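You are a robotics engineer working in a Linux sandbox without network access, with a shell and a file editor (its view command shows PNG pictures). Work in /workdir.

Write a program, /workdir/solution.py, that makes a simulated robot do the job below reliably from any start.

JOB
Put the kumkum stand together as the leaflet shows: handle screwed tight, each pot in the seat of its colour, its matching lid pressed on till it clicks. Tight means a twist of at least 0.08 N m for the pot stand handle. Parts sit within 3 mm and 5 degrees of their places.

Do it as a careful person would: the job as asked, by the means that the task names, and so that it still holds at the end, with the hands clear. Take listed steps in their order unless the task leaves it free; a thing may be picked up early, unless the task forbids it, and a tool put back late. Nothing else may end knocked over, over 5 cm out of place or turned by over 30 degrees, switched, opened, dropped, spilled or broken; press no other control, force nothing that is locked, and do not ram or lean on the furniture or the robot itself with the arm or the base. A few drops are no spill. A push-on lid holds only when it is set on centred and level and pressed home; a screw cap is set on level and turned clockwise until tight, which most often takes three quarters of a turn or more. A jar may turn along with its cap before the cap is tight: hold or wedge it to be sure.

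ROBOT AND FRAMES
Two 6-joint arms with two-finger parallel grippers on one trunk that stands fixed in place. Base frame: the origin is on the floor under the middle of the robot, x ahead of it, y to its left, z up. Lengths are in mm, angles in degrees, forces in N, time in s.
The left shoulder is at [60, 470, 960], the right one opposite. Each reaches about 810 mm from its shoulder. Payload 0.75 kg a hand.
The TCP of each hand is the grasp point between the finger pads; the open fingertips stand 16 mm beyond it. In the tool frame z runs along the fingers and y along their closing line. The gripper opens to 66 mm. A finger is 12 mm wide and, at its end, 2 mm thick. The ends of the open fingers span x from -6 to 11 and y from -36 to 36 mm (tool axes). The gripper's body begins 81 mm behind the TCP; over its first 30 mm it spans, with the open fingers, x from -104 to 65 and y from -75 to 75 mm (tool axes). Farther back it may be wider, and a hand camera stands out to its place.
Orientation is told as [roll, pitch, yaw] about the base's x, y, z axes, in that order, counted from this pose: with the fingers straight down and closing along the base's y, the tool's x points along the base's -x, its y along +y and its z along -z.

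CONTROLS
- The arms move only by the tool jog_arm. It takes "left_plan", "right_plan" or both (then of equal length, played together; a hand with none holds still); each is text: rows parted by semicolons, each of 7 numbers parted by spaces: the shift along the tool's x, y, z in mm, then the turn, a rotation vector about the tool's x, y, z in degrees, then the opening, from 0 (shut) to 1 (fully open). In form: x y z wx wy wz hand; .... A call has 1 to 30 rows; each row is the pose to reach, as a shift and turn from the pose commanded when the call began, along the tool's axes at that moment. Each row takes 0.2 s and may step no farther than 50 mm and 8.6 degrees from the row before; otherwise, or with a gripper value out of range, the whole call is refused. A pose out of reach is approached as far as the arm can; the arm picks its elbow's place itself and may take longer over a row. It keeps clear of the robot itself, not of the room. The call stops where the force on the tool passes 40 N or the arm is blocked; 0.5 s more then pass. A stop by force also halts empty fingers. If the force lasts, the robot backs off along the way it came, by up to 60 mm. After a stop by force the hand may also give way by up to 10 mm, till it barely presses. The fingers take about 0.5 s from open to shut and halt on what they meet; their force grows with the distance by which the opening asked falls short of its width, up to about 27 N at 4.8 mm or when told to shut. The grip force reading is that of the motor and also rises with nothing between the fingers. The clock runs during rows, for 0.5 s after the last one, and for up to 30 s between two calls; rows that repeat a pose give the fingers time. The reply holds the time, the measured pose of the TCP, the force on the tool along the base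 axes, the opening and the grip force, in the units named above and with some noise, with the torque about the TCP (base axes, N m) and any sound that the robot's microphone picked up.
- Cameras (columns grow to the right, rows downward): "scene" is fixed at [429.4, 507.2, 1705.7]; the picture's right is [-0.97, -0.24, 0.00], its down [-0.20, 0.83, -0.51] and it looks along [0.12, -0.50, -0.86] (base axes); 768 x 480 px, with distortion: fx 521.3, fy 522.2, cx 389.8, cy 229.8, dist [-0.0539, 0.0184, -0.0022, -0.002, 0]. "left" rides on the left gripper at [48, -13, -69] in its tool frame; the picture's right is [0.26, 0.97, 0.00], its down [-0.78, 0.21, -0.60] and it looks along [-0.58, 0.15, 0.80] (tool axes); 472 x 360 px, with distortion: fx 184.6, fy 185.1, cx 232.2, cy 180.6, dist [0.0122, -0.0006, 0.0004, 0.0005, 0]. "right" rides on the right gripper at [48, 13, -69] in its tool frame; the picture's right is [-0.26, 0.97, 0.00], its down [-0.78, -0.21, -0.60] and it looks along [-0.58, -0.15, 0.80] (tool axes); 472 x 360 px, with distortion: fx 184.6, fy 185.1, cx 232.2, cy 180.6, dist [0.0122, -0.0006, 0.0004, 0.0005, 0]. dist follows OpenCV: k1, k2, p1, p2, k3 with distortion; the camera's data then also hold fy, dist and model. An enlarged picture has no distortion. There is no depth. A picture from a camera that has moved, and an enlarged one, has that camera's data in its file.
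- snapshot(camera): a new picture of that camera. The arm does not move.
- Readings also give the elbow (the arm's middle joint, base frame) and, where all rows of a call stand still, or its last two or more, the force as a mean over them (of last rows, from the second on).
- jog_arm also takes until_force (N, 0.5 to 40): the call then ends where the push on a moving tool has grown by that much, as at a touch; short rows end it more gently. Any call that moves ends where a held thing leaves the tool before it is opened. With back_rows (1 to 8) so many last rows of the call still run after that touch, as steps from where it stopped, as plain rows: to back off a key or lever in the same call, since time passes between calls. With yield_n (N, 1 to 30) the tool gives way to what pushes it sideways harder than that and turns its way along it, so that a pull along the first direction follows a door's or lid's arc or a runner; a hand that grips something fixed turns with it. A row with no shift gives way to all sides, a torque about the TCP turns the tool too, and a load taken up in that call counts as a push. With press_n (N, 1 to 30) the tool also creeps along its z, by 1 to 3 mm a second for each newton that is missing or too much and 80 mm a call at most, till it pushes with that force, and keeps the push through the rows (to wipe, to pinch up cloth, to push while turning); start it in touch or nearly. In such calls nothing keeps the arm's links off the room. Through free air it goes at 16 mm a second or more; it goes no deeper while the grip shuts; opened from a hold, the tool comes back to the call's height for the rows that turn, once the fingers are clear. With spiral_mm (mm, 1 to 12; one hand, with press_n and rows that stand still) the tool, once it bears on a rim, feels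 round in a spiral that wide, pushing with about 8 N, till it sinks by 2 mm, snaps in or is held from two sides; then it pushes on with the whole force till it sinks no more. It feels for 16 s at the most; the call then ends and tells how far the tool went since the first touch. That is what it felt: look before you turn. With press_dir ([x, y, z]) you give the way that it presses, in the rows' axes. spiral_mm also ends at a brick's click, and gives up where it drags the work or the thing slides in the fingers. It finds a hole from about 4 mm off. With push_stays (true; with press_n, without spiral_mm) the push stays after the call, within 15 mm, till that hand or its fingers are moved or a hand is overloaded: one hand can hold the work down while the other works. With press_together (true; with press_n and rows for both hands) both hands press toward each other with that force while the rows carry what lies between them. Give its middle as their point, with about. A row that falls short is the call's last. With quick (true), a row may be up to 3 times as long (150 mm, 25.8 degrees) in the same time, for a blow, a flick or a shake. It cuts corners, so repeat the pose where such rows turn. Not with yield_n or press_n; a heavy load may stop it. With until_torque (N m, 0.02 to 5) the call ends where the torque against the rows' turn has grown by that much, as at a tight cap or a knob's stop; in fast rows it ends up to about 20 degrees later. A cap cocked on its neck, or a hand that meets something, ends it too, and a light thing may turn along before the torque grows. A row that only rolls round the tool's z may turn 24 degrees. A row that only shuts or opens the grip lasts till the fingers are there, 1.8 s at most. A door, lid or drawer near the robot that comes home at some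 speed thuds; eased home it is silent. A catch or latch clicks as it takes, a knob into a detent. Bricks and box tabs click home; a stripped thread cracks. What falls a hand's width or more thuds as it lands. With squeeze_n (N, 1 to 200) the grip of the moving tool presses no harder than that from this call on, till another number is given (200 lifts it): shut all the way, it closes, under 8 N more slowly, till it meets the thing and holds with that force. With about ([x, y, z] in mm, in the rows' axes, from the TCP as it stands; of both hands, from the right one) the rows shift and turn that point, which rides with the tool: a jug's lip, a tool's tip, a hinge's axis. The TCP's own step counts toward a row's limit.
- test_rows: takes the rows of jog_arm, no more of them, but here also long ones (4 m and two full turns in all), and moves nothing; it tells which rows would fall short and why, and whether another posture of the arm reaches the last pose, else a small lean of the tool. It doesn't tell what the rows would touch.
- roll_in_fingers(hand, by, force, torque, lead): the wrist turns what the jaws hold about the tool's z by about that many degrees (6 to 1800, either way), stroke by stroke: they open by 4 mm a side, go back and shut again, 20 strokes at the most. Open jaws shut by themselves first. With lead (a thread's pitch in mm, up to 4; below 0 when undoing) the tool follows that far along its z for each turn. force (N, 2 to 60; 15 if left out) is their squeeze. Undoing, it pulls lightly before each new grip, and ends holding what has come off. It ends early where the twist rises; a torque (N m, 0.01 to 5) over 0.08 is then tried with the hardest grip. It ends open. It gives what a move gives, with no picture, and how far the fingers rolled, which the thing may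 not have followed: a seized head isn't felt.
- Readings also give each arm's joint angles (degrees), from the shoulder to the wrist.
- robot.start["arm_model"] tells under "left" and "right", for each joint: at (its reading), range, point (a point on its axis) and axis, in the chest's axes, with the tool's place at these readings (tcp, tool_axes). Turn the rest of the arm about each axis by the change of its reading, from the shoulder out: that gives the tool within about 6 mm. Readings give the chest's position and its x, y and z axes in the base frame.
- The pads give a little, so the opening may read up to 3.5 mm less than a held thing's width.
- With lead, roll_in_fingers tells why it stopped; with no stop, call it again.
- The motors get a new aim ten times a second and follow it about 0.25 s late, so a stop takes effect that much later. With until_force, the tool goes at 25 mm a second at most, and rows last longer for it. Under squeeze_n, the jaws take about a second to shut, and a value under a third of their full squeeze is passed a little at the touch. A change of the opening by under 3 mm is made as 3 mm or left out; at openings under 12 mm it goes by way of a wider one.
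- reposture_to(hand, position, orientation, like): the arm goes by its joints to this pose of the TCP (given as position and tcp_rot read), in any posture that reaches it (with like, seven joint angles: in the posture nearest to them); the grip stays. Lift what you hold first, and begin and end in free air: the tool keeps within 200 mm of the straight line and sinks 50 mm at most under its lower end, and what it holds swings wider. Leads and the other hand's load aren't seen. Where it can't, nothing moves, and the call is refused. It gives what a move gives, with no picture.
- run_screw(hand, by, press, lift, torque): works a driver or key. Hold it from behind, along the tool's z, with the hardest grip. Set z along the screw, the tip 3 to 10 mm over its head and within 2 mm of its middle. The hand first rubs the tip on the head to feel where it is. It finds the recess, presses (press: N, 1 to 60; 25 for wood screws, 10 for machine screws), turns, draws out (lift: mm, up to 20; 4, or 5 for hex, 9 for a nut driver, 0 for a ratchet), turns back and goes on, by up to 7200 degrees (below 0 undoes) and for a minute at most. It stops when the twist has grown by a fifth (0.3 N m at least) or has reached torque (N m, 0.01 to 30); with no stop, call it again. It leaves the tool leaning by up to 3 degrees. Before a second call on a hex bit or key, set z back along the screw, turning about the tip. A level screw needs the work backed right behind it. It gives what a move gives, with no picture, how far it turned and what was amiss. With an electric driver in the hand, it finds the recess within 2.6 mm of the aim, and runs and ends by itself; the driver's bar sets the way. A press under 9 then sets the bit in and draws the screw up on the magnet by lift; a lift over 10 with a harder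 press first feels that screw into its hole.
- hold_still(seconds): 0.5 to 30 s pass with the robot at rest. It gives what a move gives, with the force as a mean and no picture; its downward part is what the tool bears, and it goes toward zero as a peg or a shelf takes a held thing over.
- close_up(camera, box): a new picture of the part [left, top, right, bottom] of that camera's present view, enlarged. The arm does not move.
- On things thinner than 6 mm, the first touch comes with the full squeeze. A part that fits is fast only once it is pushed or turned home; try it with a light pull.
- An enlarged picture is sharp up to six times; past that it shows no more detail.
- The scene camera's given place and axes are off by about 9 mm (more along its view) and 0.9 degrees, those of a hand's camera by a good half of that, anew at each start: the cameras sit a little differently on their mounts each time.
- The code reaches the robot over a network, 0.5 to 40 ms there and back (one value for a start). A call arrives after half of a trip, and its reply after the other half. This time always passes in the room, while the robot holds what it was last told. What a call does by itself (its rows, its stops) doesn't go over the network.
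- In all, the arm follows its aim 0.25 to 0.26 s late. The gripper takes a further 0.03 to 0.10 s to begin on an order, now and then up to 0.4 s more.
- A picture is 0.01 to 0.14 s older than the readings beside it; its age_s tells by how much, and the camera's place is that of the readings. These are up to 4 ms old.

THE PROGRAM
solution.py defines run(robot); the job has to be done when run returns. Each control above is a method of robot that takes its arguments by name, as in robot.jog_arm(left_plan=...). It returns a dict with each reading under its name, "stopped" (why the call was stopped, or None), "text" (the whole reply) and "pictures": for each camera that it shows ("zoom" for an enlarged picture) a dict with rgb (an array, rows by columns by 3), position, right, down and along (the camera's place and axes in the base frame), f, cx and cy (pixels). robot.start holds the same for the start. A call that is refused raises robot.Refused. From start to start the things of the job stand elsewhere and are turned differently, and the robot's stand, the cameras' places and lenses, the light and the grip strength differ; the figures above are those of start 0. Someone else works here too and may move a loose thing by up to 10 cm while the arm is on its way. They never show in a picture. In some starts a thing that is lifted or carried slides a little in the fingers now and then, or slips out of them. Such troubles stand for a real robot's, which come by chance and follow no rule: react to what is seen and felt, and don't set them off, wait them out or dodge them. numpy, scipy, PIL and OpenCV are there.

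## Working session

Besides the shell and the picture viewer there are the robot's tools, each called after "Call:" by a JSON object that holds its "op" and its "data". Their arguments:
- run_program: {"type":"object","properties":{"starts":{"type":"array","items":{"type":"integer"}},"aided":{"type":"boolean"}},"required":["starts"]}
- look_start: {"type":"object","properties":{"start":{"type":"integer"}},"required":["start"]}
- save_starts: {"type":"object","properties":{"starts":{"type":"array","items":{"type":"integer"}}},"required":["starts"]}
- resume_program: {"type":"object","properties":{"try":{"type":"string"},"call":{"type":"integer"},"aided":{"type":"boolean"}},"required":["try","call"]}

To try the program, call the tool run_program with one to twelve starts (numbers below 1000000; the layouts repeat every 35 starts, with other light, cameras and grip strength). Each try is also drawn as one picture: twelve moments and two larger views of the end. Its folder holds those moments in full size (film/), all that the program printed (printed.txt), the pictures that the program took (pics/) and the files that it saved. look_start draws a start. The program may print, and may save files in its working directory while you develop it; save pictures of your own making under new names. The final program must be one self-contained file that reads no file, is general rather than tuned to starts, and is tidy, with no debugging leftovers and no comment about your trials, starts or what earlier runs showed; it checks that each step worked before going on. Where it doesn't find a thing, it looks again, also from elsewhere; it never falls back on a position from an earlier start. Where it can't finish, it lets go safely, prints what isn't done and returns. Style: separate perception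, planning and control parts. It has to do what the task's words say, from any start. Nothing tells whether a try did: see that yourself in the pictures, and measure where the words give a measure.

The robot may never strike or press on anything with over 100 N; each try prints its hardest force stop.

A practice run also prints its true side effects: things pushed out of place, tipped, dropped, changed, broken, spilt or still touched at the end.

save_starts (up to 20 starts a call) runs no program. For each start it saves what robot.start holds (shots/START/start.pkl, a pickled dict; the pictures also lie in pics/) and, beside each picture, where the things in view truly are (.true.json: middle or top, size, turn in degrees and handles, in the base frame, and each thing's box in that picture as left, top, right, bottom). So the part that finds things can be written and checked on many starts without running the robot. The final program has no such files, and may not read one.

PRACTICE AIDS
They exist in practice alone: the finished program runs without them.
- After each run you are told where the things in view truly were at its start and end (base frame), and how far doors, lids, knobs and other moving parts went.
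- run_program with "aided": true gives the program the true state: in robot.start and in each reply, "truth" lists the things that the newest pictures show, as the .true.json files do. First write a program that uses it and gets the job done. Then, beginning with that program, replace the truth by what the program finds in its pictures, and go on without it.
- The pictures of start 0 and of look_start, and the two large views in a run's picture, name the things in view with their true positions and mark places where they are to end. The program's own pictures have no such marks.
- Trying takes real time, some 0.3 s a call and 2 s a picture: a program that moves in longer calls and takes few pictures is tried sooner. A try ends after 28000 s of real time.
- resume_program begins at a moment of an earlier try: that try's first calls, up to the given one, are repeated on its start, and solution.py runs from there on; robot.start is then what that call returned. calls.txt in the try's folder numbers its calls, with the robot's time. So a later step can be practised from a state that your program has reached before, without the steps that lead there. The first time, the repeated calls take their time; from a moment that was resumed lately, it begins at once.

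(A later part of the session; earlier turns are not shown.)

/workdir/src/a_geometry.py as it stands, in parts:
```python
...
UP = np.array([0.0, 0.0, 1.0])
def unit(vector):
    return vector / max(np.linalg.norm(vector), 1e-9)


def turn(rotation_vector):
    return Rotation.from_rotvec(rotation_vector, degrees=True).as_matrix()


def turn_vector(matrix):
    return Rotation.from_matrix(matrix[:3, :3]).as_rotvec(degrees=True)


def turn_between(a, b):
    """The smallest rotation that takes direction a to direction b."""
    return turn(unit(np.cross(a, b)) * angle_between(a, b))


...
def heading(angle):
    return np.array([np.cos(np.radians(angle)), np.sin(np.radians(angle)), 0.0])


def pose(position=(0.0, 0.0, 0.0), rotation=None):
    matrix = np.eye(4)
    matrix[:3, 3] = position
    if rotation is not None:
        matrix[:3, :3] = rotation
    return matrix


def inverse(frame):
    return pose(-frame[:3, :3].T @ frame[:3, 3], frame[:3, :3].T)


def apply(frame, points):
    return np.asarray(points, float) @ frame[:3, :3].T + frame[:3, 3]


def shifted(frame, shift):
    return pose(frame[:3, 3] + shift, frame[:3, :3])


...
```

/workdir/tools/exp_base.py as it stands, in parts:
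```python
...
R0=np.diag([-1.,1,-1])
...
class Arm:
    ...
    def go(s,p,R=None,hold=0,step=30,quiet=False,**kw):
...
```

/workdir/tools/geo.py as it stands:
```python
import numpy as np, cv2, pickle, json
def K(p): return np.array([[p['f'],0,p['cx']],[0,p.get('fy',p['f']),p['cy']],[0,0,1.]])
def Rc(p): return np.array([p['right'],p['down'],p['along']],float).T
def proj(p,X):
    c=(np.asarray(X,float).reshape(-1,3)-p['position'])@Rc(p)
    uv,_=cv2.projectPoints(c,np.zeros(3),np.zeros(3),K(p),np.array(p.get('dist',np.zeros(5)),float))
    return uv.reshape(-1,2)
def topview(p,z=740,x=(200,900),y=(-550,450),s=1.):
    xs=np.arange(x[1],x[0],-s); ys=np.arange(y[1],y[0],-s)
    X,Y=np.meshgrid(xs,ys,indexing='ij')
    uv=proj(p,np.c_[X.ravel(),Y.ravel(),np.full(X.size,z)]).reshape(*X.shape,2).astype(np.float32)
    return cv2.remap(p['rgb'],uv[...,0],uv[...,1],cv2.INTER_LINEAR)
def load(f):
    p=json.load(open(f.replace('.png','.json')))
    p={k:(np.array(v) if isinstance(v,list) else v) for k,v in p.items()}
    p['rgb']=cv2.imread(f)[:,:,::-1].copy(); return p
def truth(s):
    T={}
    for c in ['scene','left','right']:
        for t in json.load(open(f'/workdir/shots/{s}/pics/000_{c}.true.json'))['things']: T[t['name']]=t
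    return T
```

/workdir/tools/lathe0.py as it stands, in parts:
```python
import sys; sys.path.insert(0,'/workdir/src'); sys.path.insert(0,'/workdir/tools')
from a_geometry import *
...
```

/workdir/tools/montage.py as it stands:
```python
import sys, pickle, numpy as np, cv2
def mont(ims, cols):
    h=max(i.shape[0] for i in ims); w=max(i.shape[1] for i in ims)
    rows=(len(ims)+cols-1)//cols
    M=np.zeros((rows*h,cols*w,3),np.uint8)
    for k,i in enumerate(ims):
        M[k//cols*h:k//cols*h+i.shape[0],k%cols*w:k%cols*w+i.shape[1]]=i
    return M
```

View /workdir/view/a.png

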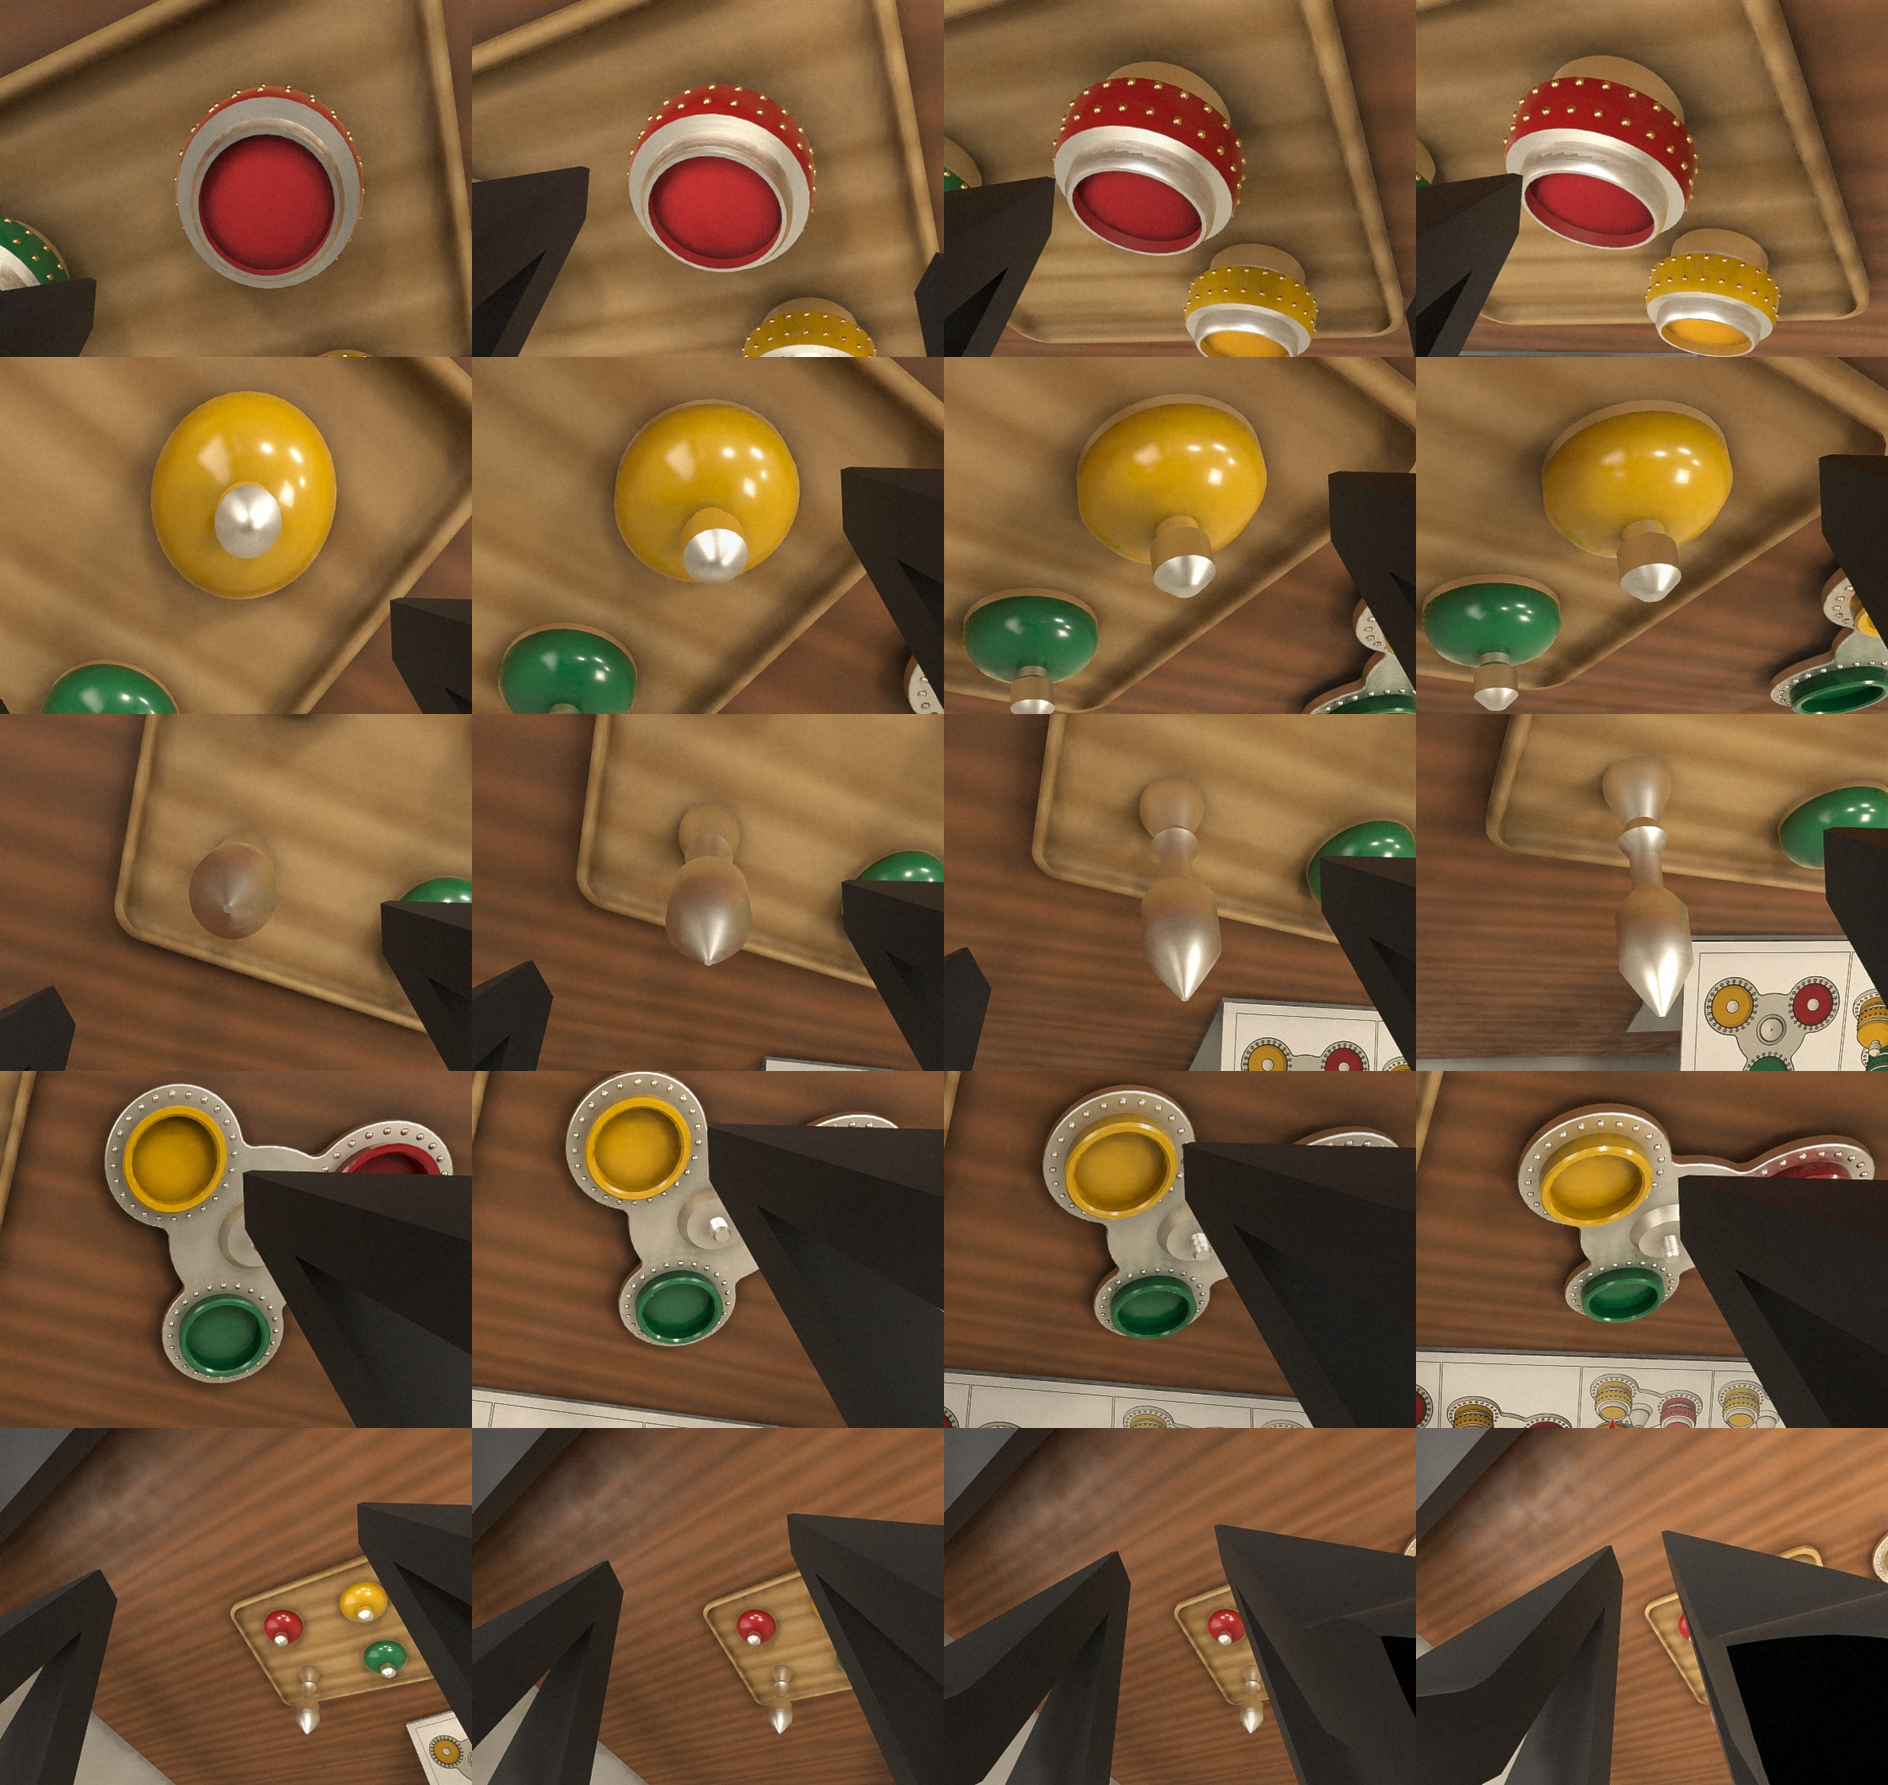

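```bash
cd /workdir; cat > tools/shapefit.py <<'E'
"""offline: fit lathe profiles to pictures"""
import sys; sys.path.insert(0,'/workdir/src'); sys.path.insert(0,'/workdir/tools')
from a_geometry import *
from geo import *
from montage import mont
from scipy.optimize import least_squares
from scipy.ndimage import map_coordinates
np.set_printoptions(suppress=True,precision=2,linewidth=200)

def inside_mask(prof):
    s=5; m=np.zeros((100*s+20,60*s),np.uint8)
    P=np.array(prof)*s+[0,10]
    P=np.r_[P,P[::-1]*[-1,1]]
    big=np.zeros((m.shape[0],2*m.shape[1]),np.uint8)
    cv2.fillPoly(big,[np.round(P[:len(prof)]+[m.shape[1],0]).astype(np.int32)],1); cv2.fillPoly(big,[np.round(P[len(prof):]+[m.shape[1],0]).astype(np.int32)],1)
    return cv2.erode(big,np.ones((3,3),np.uint8))[:,m.shape[1]:]
def contour(solids,eye,step=1.0):
    """-> rows (solid, i, t, theta, kind)"""
    rows=[]
    for k,(prof,cre,c) in enumerate(solids):
        P=np.array(prof,float); e=eye-np.r_[c,0]; rho=np.hypot(e[0],e[1]); phi=np.arctan2(e[1],e[0])
        D=np.diff(P,axis=0); N=np.c_[D[:,1],-D[:,0]]/np.linalg.norm(D,axis=1)[:,None]
        for i in range(1,len(P)-1):
            r,z=P[i]; n=max(8,int(2*np.pi*r/step)); th=np.arange(n)*2*np.pi/n
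            f=[N[j,0]*(rho*np.cos(th-phi)-r)+N[j,1]*(e[2]-z)>0 for j in (i-1,i)]
            convex=np.cross(np.r_[D[i-1],0],np.r_[D[i],0])[2]>0
            keep=((f[0]^f[1])&convex)|((f[0]&f[1])&(i in cre))
            rows+=[(k,i,0,t,0) for t in th[keep]]
        for i in range(len(D)):
            if abs(N[i,0])<1e-3: continue
            n=max(1,int(np.linalg.norm(D[i])/step))
            for t in (np.arange(n)+.5)/n:
                r,z=P[i]+t*D[i]; cs=(r-N[i,1]*(e[2]-z)/N[i,0])/rho
                if abs(cs)<1 and N[i,0]>0: rows+=[(k,i,t,phi+s*np.arccos(cs),1) for s in (1,-1)]
    rows=np.array(rows); X,T=points(solids,rows)
    d=eye-X; d/=np.linalg.norm(d,axis=1)[:,None]
    S=X[:,None]+d[:,None]*np.arange(.6,110,.6)[None,:,None]; vis=np.ones(len(X),bool)
    for prof,cre,c in solids:
        m=inside_mask(prof); r=np.hypot(S[...,0]-c[0],S[...,1]-c[1])
        vis&=~m[np.clip(np.round(S[...,2]*5+10).astype(int),0,m.shape[0]-1),np.clip(np.round(r*5).astype(int),0,m.shape[1]-1)].any(1).astype(bool)
    return rows[vis]
def points(solids,rows):
    X=np.zeros((len(rows),3)); T=X.copy()
    for k,(prof,cre,c) in enumerate(solids):
        m=rows[:,0]==k; P=np.array(prof,float); i=rows[m,1].astype(int); t=rows[m,2:3]; th=rows[m,3]
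        d=P[i+1]-P[i]; q=P[i]+t*d
        X[m]=np.c_[c[0]+q[:,0]*np.cos(th),c[1]+q[:,0]*np.sin(th),q[:,1]]
        T[m]=np.where(rows[m,4:5]==0,np.c_[-np.sin(th),np.cos(th),0*th],np.c_[d[:,0]*np.cos(th),d[:,0]*np.sin(th),d[:,1]]/np.linalg.norm(d,axis=1)[:,None])
    return X,T
def pj(p,X):
    c=(X-p['position'])@Rc(p); return c[:,:2]/c[:,2:]*p['f']+[p['cx'],p['cy']]
def edges(p,uv,n,rng):
    if 'L' not in p: p['L']=cv2.GaussianBlur(np.log(p['rgb'].astype(np.float32)+25),(0,0),.8); p['dark']=cv2.dilate(cv2.morphologyEx(((p['rgb'].max(2)<62)&(np.ptp(p['rgb'],axis=2)<22)).astype(np.uint8),cv2.MORPH_OPEN,np.ones((7,7))),np.ones((9,9)))
    s=np.arange(-rng-1,rng+1.01,.5); Q=(uv[:,None]+n[:,None]*s[None,:,None]).astype(np.float32)
    I=cv2.remap(p['L'],Q[...,0],Q[...,1],cv2.INTER_LINEAR,borderMode=cv2.BORDER_REPLICATE)
    g=np.linalg.norm(I[:,2:]-I[:,:-2],axis=2); s=s[1:-1]
    pk=(g[:,1:-1]>=g[:,2:])&(g[:,1:-1]>g[:,:-2]); w=np.where(pk,g[:,1:-1]/(g[:,1:-1]+.1)*np.exp(-.5*(s[1:-1]/(rng*.6))**2),0)
    j=w.argmax(1); a=np.arange(len(j)); l,c,r=g[a,j],g[a,j+1],g[a,j+2]
    off=s[j+1]+.5*.5*(l-r)/np.minimum(l-2*c+r,-1e-6)
    h,wd=p['dark'].shape; ok=(uv[:,0]>2)&(uv[:,1]>2)&(uv[:,0]<wd-3)&(uv[:,1]<h-3)
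    ok&=p['dark'][np.clip(uv[:,1].astype(int),0,h-1),np.clip(uv[:,0].astype(int),0,wd-1)]==0
    return np.clip(off,-rng,rng),np.where(ok&(w[a,j]>0)&(c>.02),c/(c+.06),0)
def upd(T,x): return pose(T[:3,3]+x[:3],turn(x[3:])@T[:3,:3])
def fit(make,par,free,views,poses,sched,filt=None,tiltw=.2):
    par=dict(par); poses=list(poses)
    for rng_mm in sched:
        data=[]; sol=make(par)
        for p,T in zip(views,poses):
            rows=contour(sol,apply(inverse(T),p['position']))
            if filt: rows=filt(sol,rows)
            X,Tn=points(sol,rows); uv=pj(p,apply(T,X)); t=pj(p,apply(T,X+Tn*.1))-uv; t/=np.linalg.norm(t,axis=1)[:,None]; n=t[:,::-1]*[1,-1]
            sc=np.linalg.norm(pj(p,T[None,:3,3]+Rc(p)[:,0])-pj(p,T[None,:3,3]))
            off,w=edges(p,uv,n,max(1.5,rng_mm*sc)); data.append((rows,uv+n*off[:,None],n,w/sc))
        def res(x):
            q=dict(par); q.update({k:par[k]+v for k,v in zip(free,x)}); s=make(q); o=[x[:len(free)]*.1]
            for k,(p,T,(rows,tg,n,w)) in enumerate(zip(views,poses,data)):
                y=x[len(free)+6*k:][:6]; o.append(((pj(p,apply(upd(T,y),points(s,rows)[0]))-tg)*n).sum(1)*w); o.append(y*[.02,.02,.02,tiltw*rng_mm,tiltw*rng_mm,.05])
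            return np.concatenate(o)
        r=least_squares(res,np.zeros(len(free)+6*len(views)),loss='cauchy',f_scale=rng_mm*.25,max_nfev=6); x=r.x
        par.update({k:par[k]+v for k,v in zip(free,x)}); poses=[upd(T,x[len(free)+6*k:][:6]) for k,T in enumerate(poses)]
    return par,poses
def coarse(sol,p,T,rng=22,filt=None):
    L=cv2.GaussianBlur(np.log(p['rgb'].astype(np.float32)+25),(0,0),2.); gx=cv2.Sobel(L,-1,1,0)/8; gy=cv2.Sobel(L,-1,0,1)/8
    best=(-1,)
    d=unit(T[:3,3]-p['position']); a=unit(np.cross(d,UP)); b=np.cross(d,a)
    rows=contour(sol,apply(inverse(T),p['position']),2.5); rows=filt(sol,rows) if filt else rows; X,Tn=points(sol,rows)
    for dz in (-12,-6,0,6,12):
        T1=shifted(T,d*dz); uv=pj(p,apply(T1,X)); t=pj(p,apply(T1,X+Tn*.1))-uv; t/=np.linalg.norm(t,axis=1)[:,None]
        g=np.arange(-rng,rng+.1,1.); G=np.array([(i,j) for i in g for j in g]); sh=G[:,:1]*a+G[:,1:]*b
        Q=pj(p,(apply(T1,X)[None]+sh[:,None]).reshape(-1,3)).reshape(len(G),-1,2).astype(np.float32)
        v=np.linalg.norm(cv2.remap(gx,Q[...,0],Q[...,1],1)*t[None,:,1:]-cv2.remap(gy,Q[...,0],Q[...,1],1)*t[None,:,:1],axis=2)
        s=(v/(v+.04)).mean(1); k=s.argmax()
        if s[k]>best[0]: best=(s[k],shifted(T1,sh[k]))
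    return best[1]
def draw(sol,p,T,filt=None,size=(472,360),pad=12):
    rows=contour(sol,apply(inverse(T),p['position'])); rows=filt(sol,rows) if filt else rows
    uv=pj(p,apply(T,points(sol,rows)[0])); lo=uv.min(0)-pad; hi=uv.max(0)+pad; s=min(np.array(size)/(hi-lo))
    M=np.array([[s,0,-lo[0]*s],[0,s,-lo[1]*s]]); im=cv2.warpAffine(p['rgb'][:,:,::-1].copy(),M,size,flags=cv2.INTER_CUBIC)
    for u in (uv-lo)*s: cv2.circle(im,(int(u[0]*8),int(u[1]*8)),6,(255,0,255) ,-1,cv2.LINE_AA,3)
    return im
def report(poses,true):
    for T,t in zip(poses,true): print('  off',T[:3,3]-t,'tilt',turn_vector(turn_between(UP,T[:3,2]))[:2])
E
cat > tools/cal_pot.py <<'E'
from shapefit import *
log=pickle.load(open('/workdir/runs/006_start4/log.pkl','rb'))
def make(q): return [([(0,0),(q['rf'],0),(q['rf'],q['z1']),(q['r1'],q['z2']),(q['rb'],q['z3']),(q['rb'],q['z4']),(q['r5'],q['z5']),(q['rn'],q['z6']),(q['rn'],35),(q['ri'],35),(q['ri'],q['zp']),(0,q['zp'])],{1,3,6,7,9,10},(0,0))]
par=dict(rf=17.3,z1=9,r1=21.5,z2=12,rb=23,z3=16,z4=22,r5=22,z5=26,rn=17.5,z6=29.5,ri=16,zp=31)
V=[l[4] for l in log if l[0]=='pot']; tr=[np.array([420,237,745.])]*4
V.append(load('/workdir/runs/003_start7/pics/008_zoom.png')); tr.append(np.array([482,195,745.]))
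V.append(V[-1]); tr.append(np.array([482,105,745.]))
P=[coarse(make(par),p,pose(t)) for p,t in zip(V,tr)]
_,P=fit(make,par,[],V,P,[2,1.5,1,1])
par,P=fit(make,par,[k for k in par if k not in('rb',)],V,P,[1.5,1.2,1,1,.7,.5,.5])
print({k:round(float(v),2) for k,v in par.items()}); report(P,tr)
cv2.imwrite('/workdir/view/a.png',mont([draw(make(par),p,T) for p,T in zip(V,P)],3))
E
cd tools; time python3 cal_pot.py
```

```text
{'rf': 16.48, 'z1': 9.33, 'r1': 23.23, 'z2': 13.85, 'rb': 23.0, 'z3': 14.12, 'z4': 17.36, 'r5': 22.45, 'z5': 27.97, 'rn': 17.16, 'z6': 30.71, 'ri': 16.0, 'zp': 31.11}
  off [ 6.97  7.65 -5.77] tilt [ 3.73 -0.67]
  off [ 3.84  3.2  -6.62] tilt [ 3.42 -0.25]
  off [-1.82 -7.76 -7.19] tilt [2.28 0.37]
  off [ -4.01 -12.79  -7.02] tilt [1.42 0.62]
  off [  2.49 -15.55   0.34] tilt [-0.37 -0.62]
  off [  1.37 -15.49   0.77] tilt [-0.35 -0.59]
real	0m6.206s
user	0m10.453s
sys	0m0.463s
```

View /workdir/view/a.png

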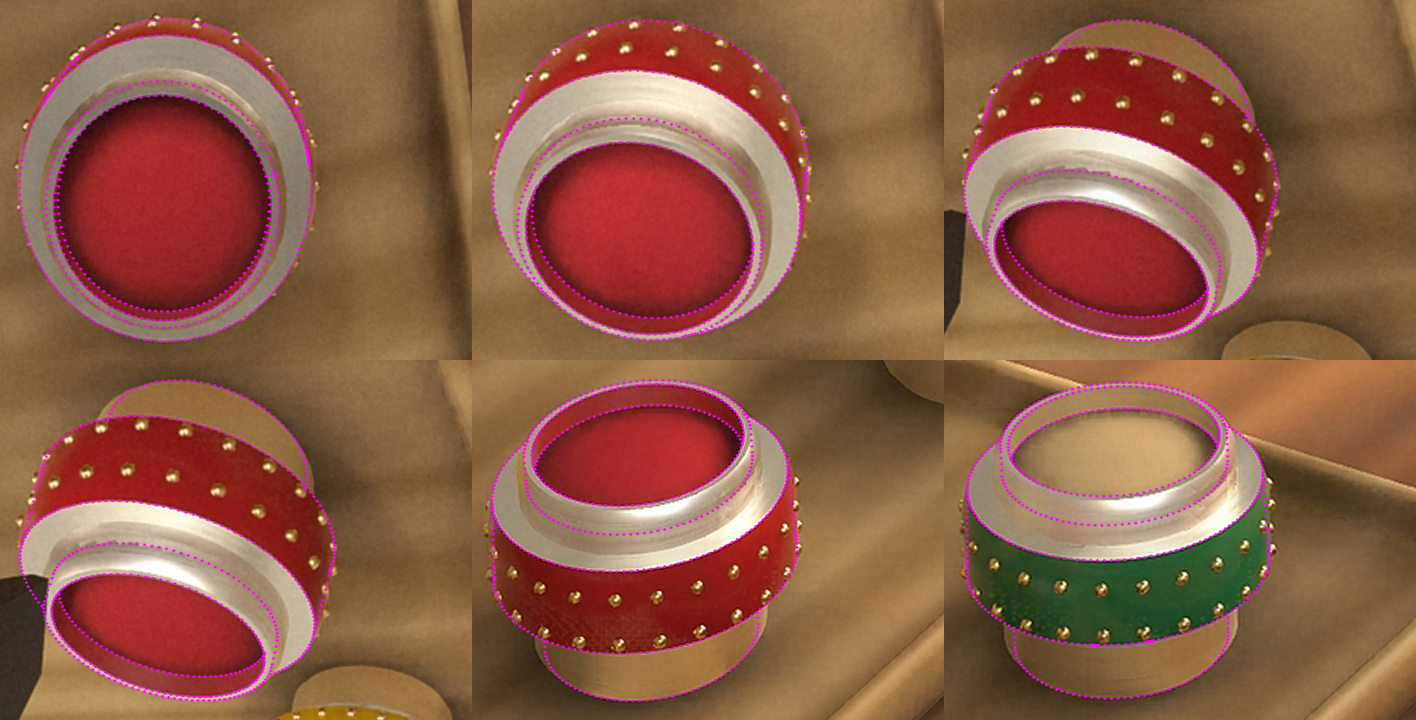

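```bash
cd /workdir; cat tools/exp_base.py > solution.py; cat >> solution.py <<'E'
def proj(p,X):
    c=np.array([p['right'],p['down'],p['along']])@(np.array(X)-p['position']); return np.array([p['cx']+p['f']*c[0]/c[2],p['cy']+p['f']*c[1]/c[2]]),c[2]
def run(robot):
    L=Arm(robot,'left'); R=Arm(robot,'right')
    L.go([250,330,1050],R0,quiet=True); R.go([250,-330,1050],R0,quiet=True)
    d=robot.snapshot(camera='scene'); p=d['pictures']['scene']; log=[('all',p,d['truth'])]
    for t in d['truth']:
        if 'tray' in t['name'] or 'leaflet' in t['name']: continue
        uv,z=proj(p,t['centre']); h=max(40,(25+max(t['size'])*.45)*p['f']/z)
        d2=robot.close_up(camera='scene',box=[int(b) for b in [max(0,uv[0]-h*1.6),max(0,uv[1]-h),min(768,uv[0]+h*1.6),min(480,uv[1]+h)]])
        log.append((t['name'],d2['pictures']['zoom'],t))
    pickle.dump(log,open('log.pkl','wb'))
E
```

```text
(no output)
```

Call:
{"op": "run_program", "data": {"starts": [4,10,13,27,34], "aided": true}}

```text
start 4: the program ran to its end; ended at 4 s after 11 calls; force stops 0; side effects: none; picture: runs/007_start4/film.png
truly, at the start (base frame, mm): three-seat pot stand middle [491.0, -26.0, 754.0], turned -89.0 degrees; red powder pot middle [420.0, 237.0, 762.0], turned -85.0 degrees; yellow powder pot middle [498.0, 244.0, 762.0], turned -85.0 degrees; green powder pot middle [428.0, 148.0, 762.0], turned -85.0 degrees; pot stand handle middle [507.0, -291.0, 791.0], turned -97.0 degrees; red pot lid middle [430.0, -281.0, 763.0], turned -97.0 degrees; yellow pot lid middle [441.0, -192.0, 763.0], turned -97.0 degrees; green pot lid middle [518.0, -201.0, 763.0], turned -97.0 degrees; pot lid tray middle [473.0, -241.0, 748.0], turned -97.0 degrees; powder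 pot tray middle [462.0, 196.0, 746.0], turned -85.0 degrees; kumkum stand leaflet middle [722.0, -7.0, 873.0], turned -86.0 degrees
truly, at the end (base frame, mm): three-seat pot stand middle [491.0, -26.0, 754.0], turned -89.0 degrees; red powder pot middle [420.0, 237.0, 762.0], turned -85.0 degrees; yellow powder pot middle [498.0, 244.0, 762.0], turned -85.0 degrees; green powder pot middle [428.0, 148.0, 762.0], turned -85.0 degrees; pot stand handle middle [507.0, -291.0, 791.0], turned -97.0 degrees; red pot lid middle [430.0, -281.0, 763.0], turned -97.0 degrees; yellow pot lid middle [441.0, -192.0, 763.0], turned -97.0 degrees; green pot lid middle [518.0, -201.0, 763.0], turned -97.0 degrees; pot lid tray middle [473.0, -241.0, 748.0], turned -97.0 degrees; powder pot tray middle [462.0, 196.0, 746.0], turned -85.0 degrees

start 10: the program ran to its end; ended at 4 s after 11 calls; force stops 0; side effects: none; picture: runs/007_start10/film.png
truly, at the start (base frame, mm): three-seat pot stand middle [489.0, -33.0, 754.0], turned -84.0 degrees; red powder pot middle [432.0, 245.0, 762.0], turned -90.0 degrees; yellow powder pot middle [510.0, 245.0, 762.0], turned -90.0 degrees; green powder pot middle [432.0, 155.0, 762.0], turned -90.0 degrees; pot stand handle middle [510.0, -316.0, 791.0], turned -105.0 degrees; red pot lid middle [434.0, -297.0, 763.0], turned -105.0 degrees; yellow pot lid middle [457.0, -209.0, 763.0], turned -105.0 degrees; green pot lid middle [533.0, -229.0, 763.0], turned -105.0 degrees; pot lid tray middle [483.0, -263.0, 748.0], turned -105.0 degrees; powder pot tray middle [470.0, 200.0, 746.0], turned -90.0 degrees
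truly, at the end (base frame, mm): three-seat pot stand middle [489.0, -33.0, 754.0], turned -84.0 degrees; red powder pot middle [432.0, 245.0, 762.0], turned -90.0 degrees; yellow powder pot middle [510.0, 245.0, 762.0], turned -90.0 degrees; green powder pot middle [432.0, 155.0, 762.0], turned -90.0 degrees; pot stand handle middle [510.0, -316.0, 791.0], turned -105.0 degrees; red pot lid middle [434.0, -297.0, 763.0], turned -105.0 degrees; yellow pot lid middle [457.0, -209.0, 763.0], turned -105.0 degrees; green pot lid middle [533.0, -229.0, 763.0], turned -105.0 degrees; pot lid tray middle [483.0, -263.0, 748.0], turned -105.0 degrees; powder pot tray middle [470.0, 200.0, 746.0], turned -90.0 degrees

start 13: the program ran to its end; ended at 4 s after 11 calls; force stops 0; side effects: none; picture: runs/007_start13/film.png
truly, at the start (base frame, mm): three-seat pot stand middle [472.0, -12.0, 754.0], turned -107.0 degrees; red powder pot middle [432.0, 245.0, 762.0], turned -90.0 degrees; yellow powder pot middle [510.0, 245.0, 762.0], turned -90.0 degrees; green powder pot middle [432.0, 155.0, 762.0], turned -90.0 degrees; pot stand handle middle [524.0, -314.0, 791.0], turned -106.0 degrees; red pot lid middle [449.0, -292.0, 763.0], turned -106.0 degrees; yellow pot lid middle [474.0, -205.0, 763.0], turned -106.0 degrees; green pot lid middle [549.0, -227.0, 763.0], turned -106.0 degrees; pot lid tray middle [498.0, -259.0, 748.0], turned -106.0 degrees; powder pot tray middle [470.0, 200.0, 746.0], turned -90.0 degrees; kumkum stand leaflet middle [745.0, -36.0, 873.0], turned -87.0 degrees
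truly, at the end (base frame, mm): three-seat pot stand middle [472.0, -12.0, 754.0], turned -107.0 degrees; red powder pot middle [432.0, 245.0, 762.0], turned -90.0 degrees; yellow powder pot middle [510.0, 245.0, 762.0], turned -90.0 degrees; green powder pot middle [432.0, 155.0, 762.0], turned -90.0 degrees; pot stand handle middle [524.0, -314.0, 791.0], turned -106.0 degrees; red pot lid middle [449.0, -292.0, 763.0], turned -106.0 degrees; yellow pot lid middle [474.0, -205.0, 763.0], turned -106.0 degrees; green pot lid middle [549.0, -227.0, 763.0], turned -106.0 degrees; pot lid tray middle [498.0, -259.0, 748.0], turned -106.0 degrees; powder pot tray middle [470.0, 200.0, 746.0], turned -90.0 degrees

start 27: the program ran to its end; ended at 4 s after 11 calls; force stops 0; side effects: none; picture: runs/007_start27/film.png
truly, at the start (base frame, mm): three-seat pot stand middle [544.0, -65.0, 754.0], turned -74.0 degrees; red powder pot middle [484.0, 198.0, 762.0], turned -97.0 degrees; yellow powder pot middle [561.0, 188.0, 762.0], turned -97.0 degrees; green powder pot middle [473.0, 109.0, 762.0], turned -97.0 degrees; pot stand handle middle [559.0, -332.0, 791.0], turned -80.0 degrees; red pot lid middle [482.0, -345.0, 763.0], turned -80.0 degrees; yellow pot lid middle [467.0, -257.0, 763.0], turned -80.0 degrees; green pot lid middle [544.0, -244.0, 763.0], turned -80.0 degrees; powder pot tray middle [516.0, 149.0, 746.0], turned -97.0 degrees; pot lid tray middle [512.0, -295.0, 748.0], turned -80.0 degrees
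truly, at the end (base frame, mm): three-seat pot stand middle [544.0, -65.0, 754.0], turned -74.0 degrees; red powder pot middle [484.0, 198.0, 762.0], turned -97.0 degrees; yellow powder pot middle [561.0, 188.0, 762.0], turned -97.0 degrees; green powder pot middle [473.0, 109.0, 762.0], turned -97.0 degrees; pot stand handle middle [559.0, -332.0, 791.0], turned -80.0 degrees; red pot lid middle [482.0, -345.0, 763.0], turned -80.0 degrees; yellow pot lid middle [467.0, -257.0, 763.0], turned -80.0 degrees; green pot lid middle [544.0, -244.0, 763.0], turned -80.0 degrees; pot lid tray middle [512.0, -295.0, 748.0], turned -80.0 degrees; powder pot tray middle [516.0, 149.0, 746.0], turned -97.0 degrees

start 34: the program ran to its end; ended at 4 s after 11 calls; force stops 0; side effects: none; picture: runs/007_start34/film.png
truly, at the start (base frame, mm): three-seat pot stand middle [519.0, -108.0, 754.0], turned -84.0 degrees; red powder pot middle [482.0, 145.0, 762.0], turned -90.0 degrees; yellow powder pot middle [560.0, 145.0, 762.0], turned -90.0 degrees; green powder pot middle [482.0, 55.0, 762.0], turned -90.0 degrees; pot stand handle middle [552.0, -377.0, 791.0], turned -100.0 degrees; red pot lid middle [476.0, -363.0, 763.0], turned -100.0 degrees; yellow pot lid middle [491.0, -274.0, 763.0], turned -100.0 degrees; green pot lid middle [568.0, -288.0, 763.0], turned -100.0 degrees; powder pot tray middle [520.0, 100.0, 746.0], turned -90.0 degrees; pot lid tray middle [521.0, -325.0, 748.0], turned -100.0 degrees
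truly, at the end (base frame, mm): three-seat pot stand middle [519.0, -108.0, 754.0], turned -84.0 degrees; red powder pot middle [482.0, 145.0, 762.0], turned -90.0 degrees; yellow powder pot middle [560.0, 145.0, 762.0], turned -90.0 degrees; green powder pot middle [482.0, 55.0, 762.0], turned -90.0 degrees; pot stand handle middle [552.0, -377.0, 791.0], turned -100.0 degrees; red pot lid middle [476.0, -363.0, 763.0], turned -100.0 degrees; yellow pot lid middle [491.0, -274.0, 763.0], turned -100.0 degrees; green pot lid middle [568.0, -288.0, 763.0], turned -100.0 degrees; pot lid tray middle [521.0, -325.0, 748.0], turned -100.0 degrees
```

```bash
cd /workdir/tools; cat > cal_all.py <<'E'
from shapefit import *
from scipy.sparse import lil_matrix
def pot(q): return [([(0,0),(q['rf']-.8,0),(q['rf'],.8),(q['rf'],q['z1']),(q['r1'],q['z2']),(q['rb'],q['z3']),(q['r5'],q['z5']),(q['rn'],q['z6']),(q['rn'],q['ph']),(q['ri'],q['ph']),(q['ri'],31),(0,31)],{4,6,9},(0,0))]
def lid(q): return [([(0,0),(q['l0'],0),(q['l0'],q['lz']),(q['l1'],q['lz']+.01),(q['l2'],7),(q['l3'],10.5),(q['l4'],14),(14,q['l5']),(5,q['l6']),(q['ln'],q['l6']+.3),(q['ln'],q['kz0']-.5),(q['kr'],q['kz0']),(q['kr'],q['kz1']),(q['kt'],q['lh']),(0,q['lh'])],{3,12},(0,0))]
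def handle(q): return [([(0,0),(q['h0'],0),(q['h0'],q['hz0']),(q['h1'],q['hz1']),(q['h2'],q['hz2']),(q['h3'],q['hz3']),(q['h3'],q['hz4']),(q['h5'],49),(q['hb'],q['hz5']),(q['hb'],q['hz6']),(q['h7'],83),(1,q['hh']),(0,q['hh'])],{4},(0,0))]
def stand(q):
    o=[]
    for a in (90,210,330):
        c=tuple(heading(a)[:2]*q['R'])
        o.append(([(0,q['pz']),(q['so'],q['pz']),(q['so'],q['sz']-.7),(q['so']-.7,q['sz']),(q['si']+.7,q['sz']),(q['si'],q['sz']-.7),(q['si'],q['fz']),(0,q['fz'])],{5},c))
        o.append(([(0,q['bz']),(q['lr'],q['bz']),(q['lr'],q['pz']-.5),(q['lr']-.5,q['pz']),(0,q['pz'])],{2},c))
    o.append(([(0,q['bz']),(q['cr'],q['bz']),(q['cr'],q['pz']-.5),(q['cr']-.5,q['pz']),(0,q['pz'])],{2},(0,0)))
    o.append(([(0,q['pz']),(q['b0'],q['pz']),(q['b1'],q['bh']),(q['st'],q['bh']),(q['st'],q['sh']-1),(q['st']-1,q['sh']),(0,q['sh'])],{1,2},(0,0)))
    return o
def filt(sol,rows):
    if len(sol)==1: return rows
    X,_=points(sol,rows); keep=np.ones(len(rows),bool)
    for k in (1,3,5,6):
        for j in (1,3,5,6):
            if j!=k: keep&=~((rows[:,0]==k)&(np.hypot(*(X[:,:2]-sol[j][2]).T)<sol[j][0][1][0]+2))
    return rows[keep]
par=dict(rf=17.8,z1=10,r1=23,z2=13.8,rb=23.4,z3=20,r5=22.5,z5=28,rn=17.3,z6=29.5,ri=16,ph=35,
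 l0=23,lz=2.5,l1=22.6,l2=22.3,l3=21.3,l4=18.5,l5=17,l6=20,ln=4.5,kz0=23.5,kr=6.6,kz1=32,kt=1.5,lh=36,
 h0=12.3,hz0=3,h1=6.3,hz1=20,h2=9,hz2=24.7,h3=5.4,hz3=32,hz4=44,h5=10,hb=12.5,hz5=54.5,hz6=73.6,h7=7,hh=92,
 R=52,pz=10,so=22,sz=19,si=18.5,fz=11,bz=4,lr=32,cr=40,b0=17,b1=13.5,bh=17,st=4,sh=28)
def maker(n): return stand if 'three' in n else handle if 'handle' in n else lid if 'lid' in n else pot
if __name__=='__main__':
  obs=[]; starts=[4,10,13,27,34]; C=[]
  for k,s in enumerate(starts):
    log=pickle.load(open(f'/workdir/runs/007_start{s}/log.pkl','rb')); A=[];B=[]
    for n,p,t in log[1:]:
        T=pose([t['centre'][0],t['centre'][1],t['foot_top_z'][0]],turn([0,0,t['yaw']]))
        if 'three' in n: T=T@pose([0,-13,0])
        obs.append([k,n,p,T])
        if 'pot' in n and 'powder' in n or 'lid' in n:
            T1=coarse(maker(n)(par),p,T,25); A.append(T[:3,3]+[0,0,18]); B.append(pj(p,T1[None,:3,3]+[0,0,18])[0]); B[-1]=(B[-1]-[p['cx'],p['cy']])/p['f']
    A=np.array(A);B=np.array(B); p=log[1][1]
    def r(x):
        c=(apply(upd(pose([500,0,750]),x)@pose([-500,0,-750]),A)-p['position'])@Rc(p); return np.r_[((c[:,:2]/c[:,2:]-B)*800).ravel(),x*[.05,.05,.05,.5,.5,.5]]
    o=least_squares(r,np.zeros(6),loss='soft_l1'); print(s,o.x,o.fun[:12]); C.append(o.x)
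  C=np.array(C); O=np.zeros((len(obs),3))
  def TT(c,o,T): return upd(pose([500,0,750]),c)@pose([-500,0,-750])@upd(T,[o[0],o[1],0,0,0,o[2]])
  names=list(par)
  for it,rng in enumerate([2.5,2,2,1.5,1.5,1.2,1,1,.8,.7,.6]):
    free=names if it>1 else []
    data=[]
    for (k,n,p,T),o in zip(obs,O):
        T1=TT(C[k],o,T); sol=maker(n)(par); rows=filt(sol,contour(sol,apply(inverse(T1),p['position'])))
        X,Tn=points(sol,rows); uv=pj(p,apply(T1,X)); t=pj(p,apply(T1,X+Tn*.1))-uv; t/=np.linalg.norm(t,axis=1)[:,None]; nn=t[:,::-1]*[1,-1]
        sc=p['f']/np.linalg.norm(T1[:3,3]-p['position']); off,w=edges(p,uv,nn,max(1.5,rng*sc)); data.append((rows,uv+nn*off[:,None],nn,w/sc))
    H=np.zeros((len(free)+30+3*len(obs),)*2); g=np.zeros(len(H))
    for j,((k,n,p,T),(rows,tg,nn,w)) in enumerate(zip(obs,data)):
        def res(q,c,o): return ((pj(p,apply(TT(c,o,T),points(maker(n)(q),rows)[0]))-tg)*nn).sum(1)*w
        r0=res(par,C[k],O[j]); J=np.zeros((len(r0),len(H)))
        for a,f in enumerate(free): J[:,a]=(res({**par,f:par[f]+.01},C[k],O[j])-r0)/.01
        for a in range(6): J[:,len(free)+6*k+a]=(res(par,C[k]+np.eye(6)[a]*.01,O[j])-r0)/.01
        for a in range(3): J[:,len(free)+30+3*j+a]=(res(par,C[k],O[j]+np.eye(3)[a]*.01)-r0)/.01
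        W=1/(1+(r0/(rng*.3))**2); H+=J.T@(J*W[:,None]); g+=J.T@(W*r0)
    pr=np.r_[np.full(len(free),2.),np.full(30,.01),np.full(O.size,8.)]; g[len(free)+30:]+=8*O.ravel()
    x=-np.linalg.solve(H+np.diag(pr),g); par.update({f:par[f]+v for f,v in zip(free,x)}); C+=x[len(free):][:30].reshape(5,6); O+=x[len(free)+30:].reshape(-1,3)
  print({k:round(float(v),2) for k,v in par.items()}); print(O.std(0), [o for ob,o in zip(obs,O) if 'three' in ob[1]])
  pickle.dump(par,open('par.pkl','wb'))
  sel=[(ob,o) for ob,o in zip(obs,O) if ob[0] in(0,1,3) and any(x in ob[1] for x in ('three','handle','green'))]
  cv2.imwrite('/workdir/view/a.png',mont([draw(maker(n)(par),p,TT(C[k],o,T),filt) for (k,n,p,T),o in sel],4))
E
time python3 cal_all.py
```

```text
4 [ 4.63 15.56  3.83 -0.01 -0.03  0.04] [-0.06  0.04  0.61  0.16 -0.67 -0.24 -0.04 -0.03  0.31  0.23 -0.15 -0.14]
10 [-19.09  -8.68   7.17  -1.33   1.68  -0.41] [ 0.02 -0.2   0.08  0.16 -0.09  0.05  0.37  0.28  0.02  0.26 -0.5  -0.57]
13 [-21.24   3.95   8.55  -0.3    0.96  -0.14] [-0.29 -0.3  -0.05  0.11  0.62  0.14  0.04  0.07 -0.36  0.37  0.07 -0.44]
27 [-15.88  13.81  10.25   1.75   0.46  -0.72] [-1.21  0.06  0.14 -1.33  2.35  3.2  -0.36 -0.28 -7.64 -8.37 26.75 26.64]
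34 [ 0.28 -6.92  0.74 -0.15 -0.3  -0.31] [ 0.16  0.01 -0.14 -0.13 -0.02  0.15  0.08  0.06 -0.01 -0.32 -0.08  0.21]
{'rf': 17.68, 'z1': 10.68, 'r1': 23.36, 'z2': 13.65, 'rb': 23.23, 'z3': 19.49, 'r5': 22.51, 'z5': 27.63, 'rn': 17.23, 'z6': 29.5, 'ri': 16.06, 'ph': 34.65, 'l0': 22.77, 'lz': 2.84, 'l1': 22.6, 'l2': 22.41, 'l3': 20.69, 'l4': 17.3, 'l5': 15.5, 'l6': 19.71, 'ln': 4.48, 'kz0': 22.92, 'kr': 7.0, 'kz1': 30.93, 'kt': 2.94, 'lh': 35.0, 'h0': 12.4, 'hz0': 4.49, 'h1': 5.94, 'hz1': 20.24, 'h2': 8.99, 'hz2': 26.14, 'h3': 5.48, 'hz3': 32.06, 'hz4': 44.96, 'h5': 8.06, 'hb': 12.5, 'hz5': 55.18, 'hz6': 74.15, 'h7': 7.1, 'hh': 92.09, 'R': 52.99, 'pz': 10.63, 'so': 22.29, 'sz': 18.55, 'si': 18.34, 'fz': 11.0, 'bz': 5.46, 'lr': 30.84, 'cr': 39.85, 'b0': 16.91, 'b1': 13.45, 'bh': 16.84, 'st': 3.87, 'sh': 27.85}
[0.19 0.23 0.12] [array([ 0.09,  0.27, -0.37]), array([-0.34, -0.03,  0.45]), array([0.44, 0.36, 0.15]), array([ 0.22, -0.16, -0.32]), array([-0.31, -0.42,  0.38])]
real	0m21.142s
user	0m32.809s
sys	0m1.290s
```

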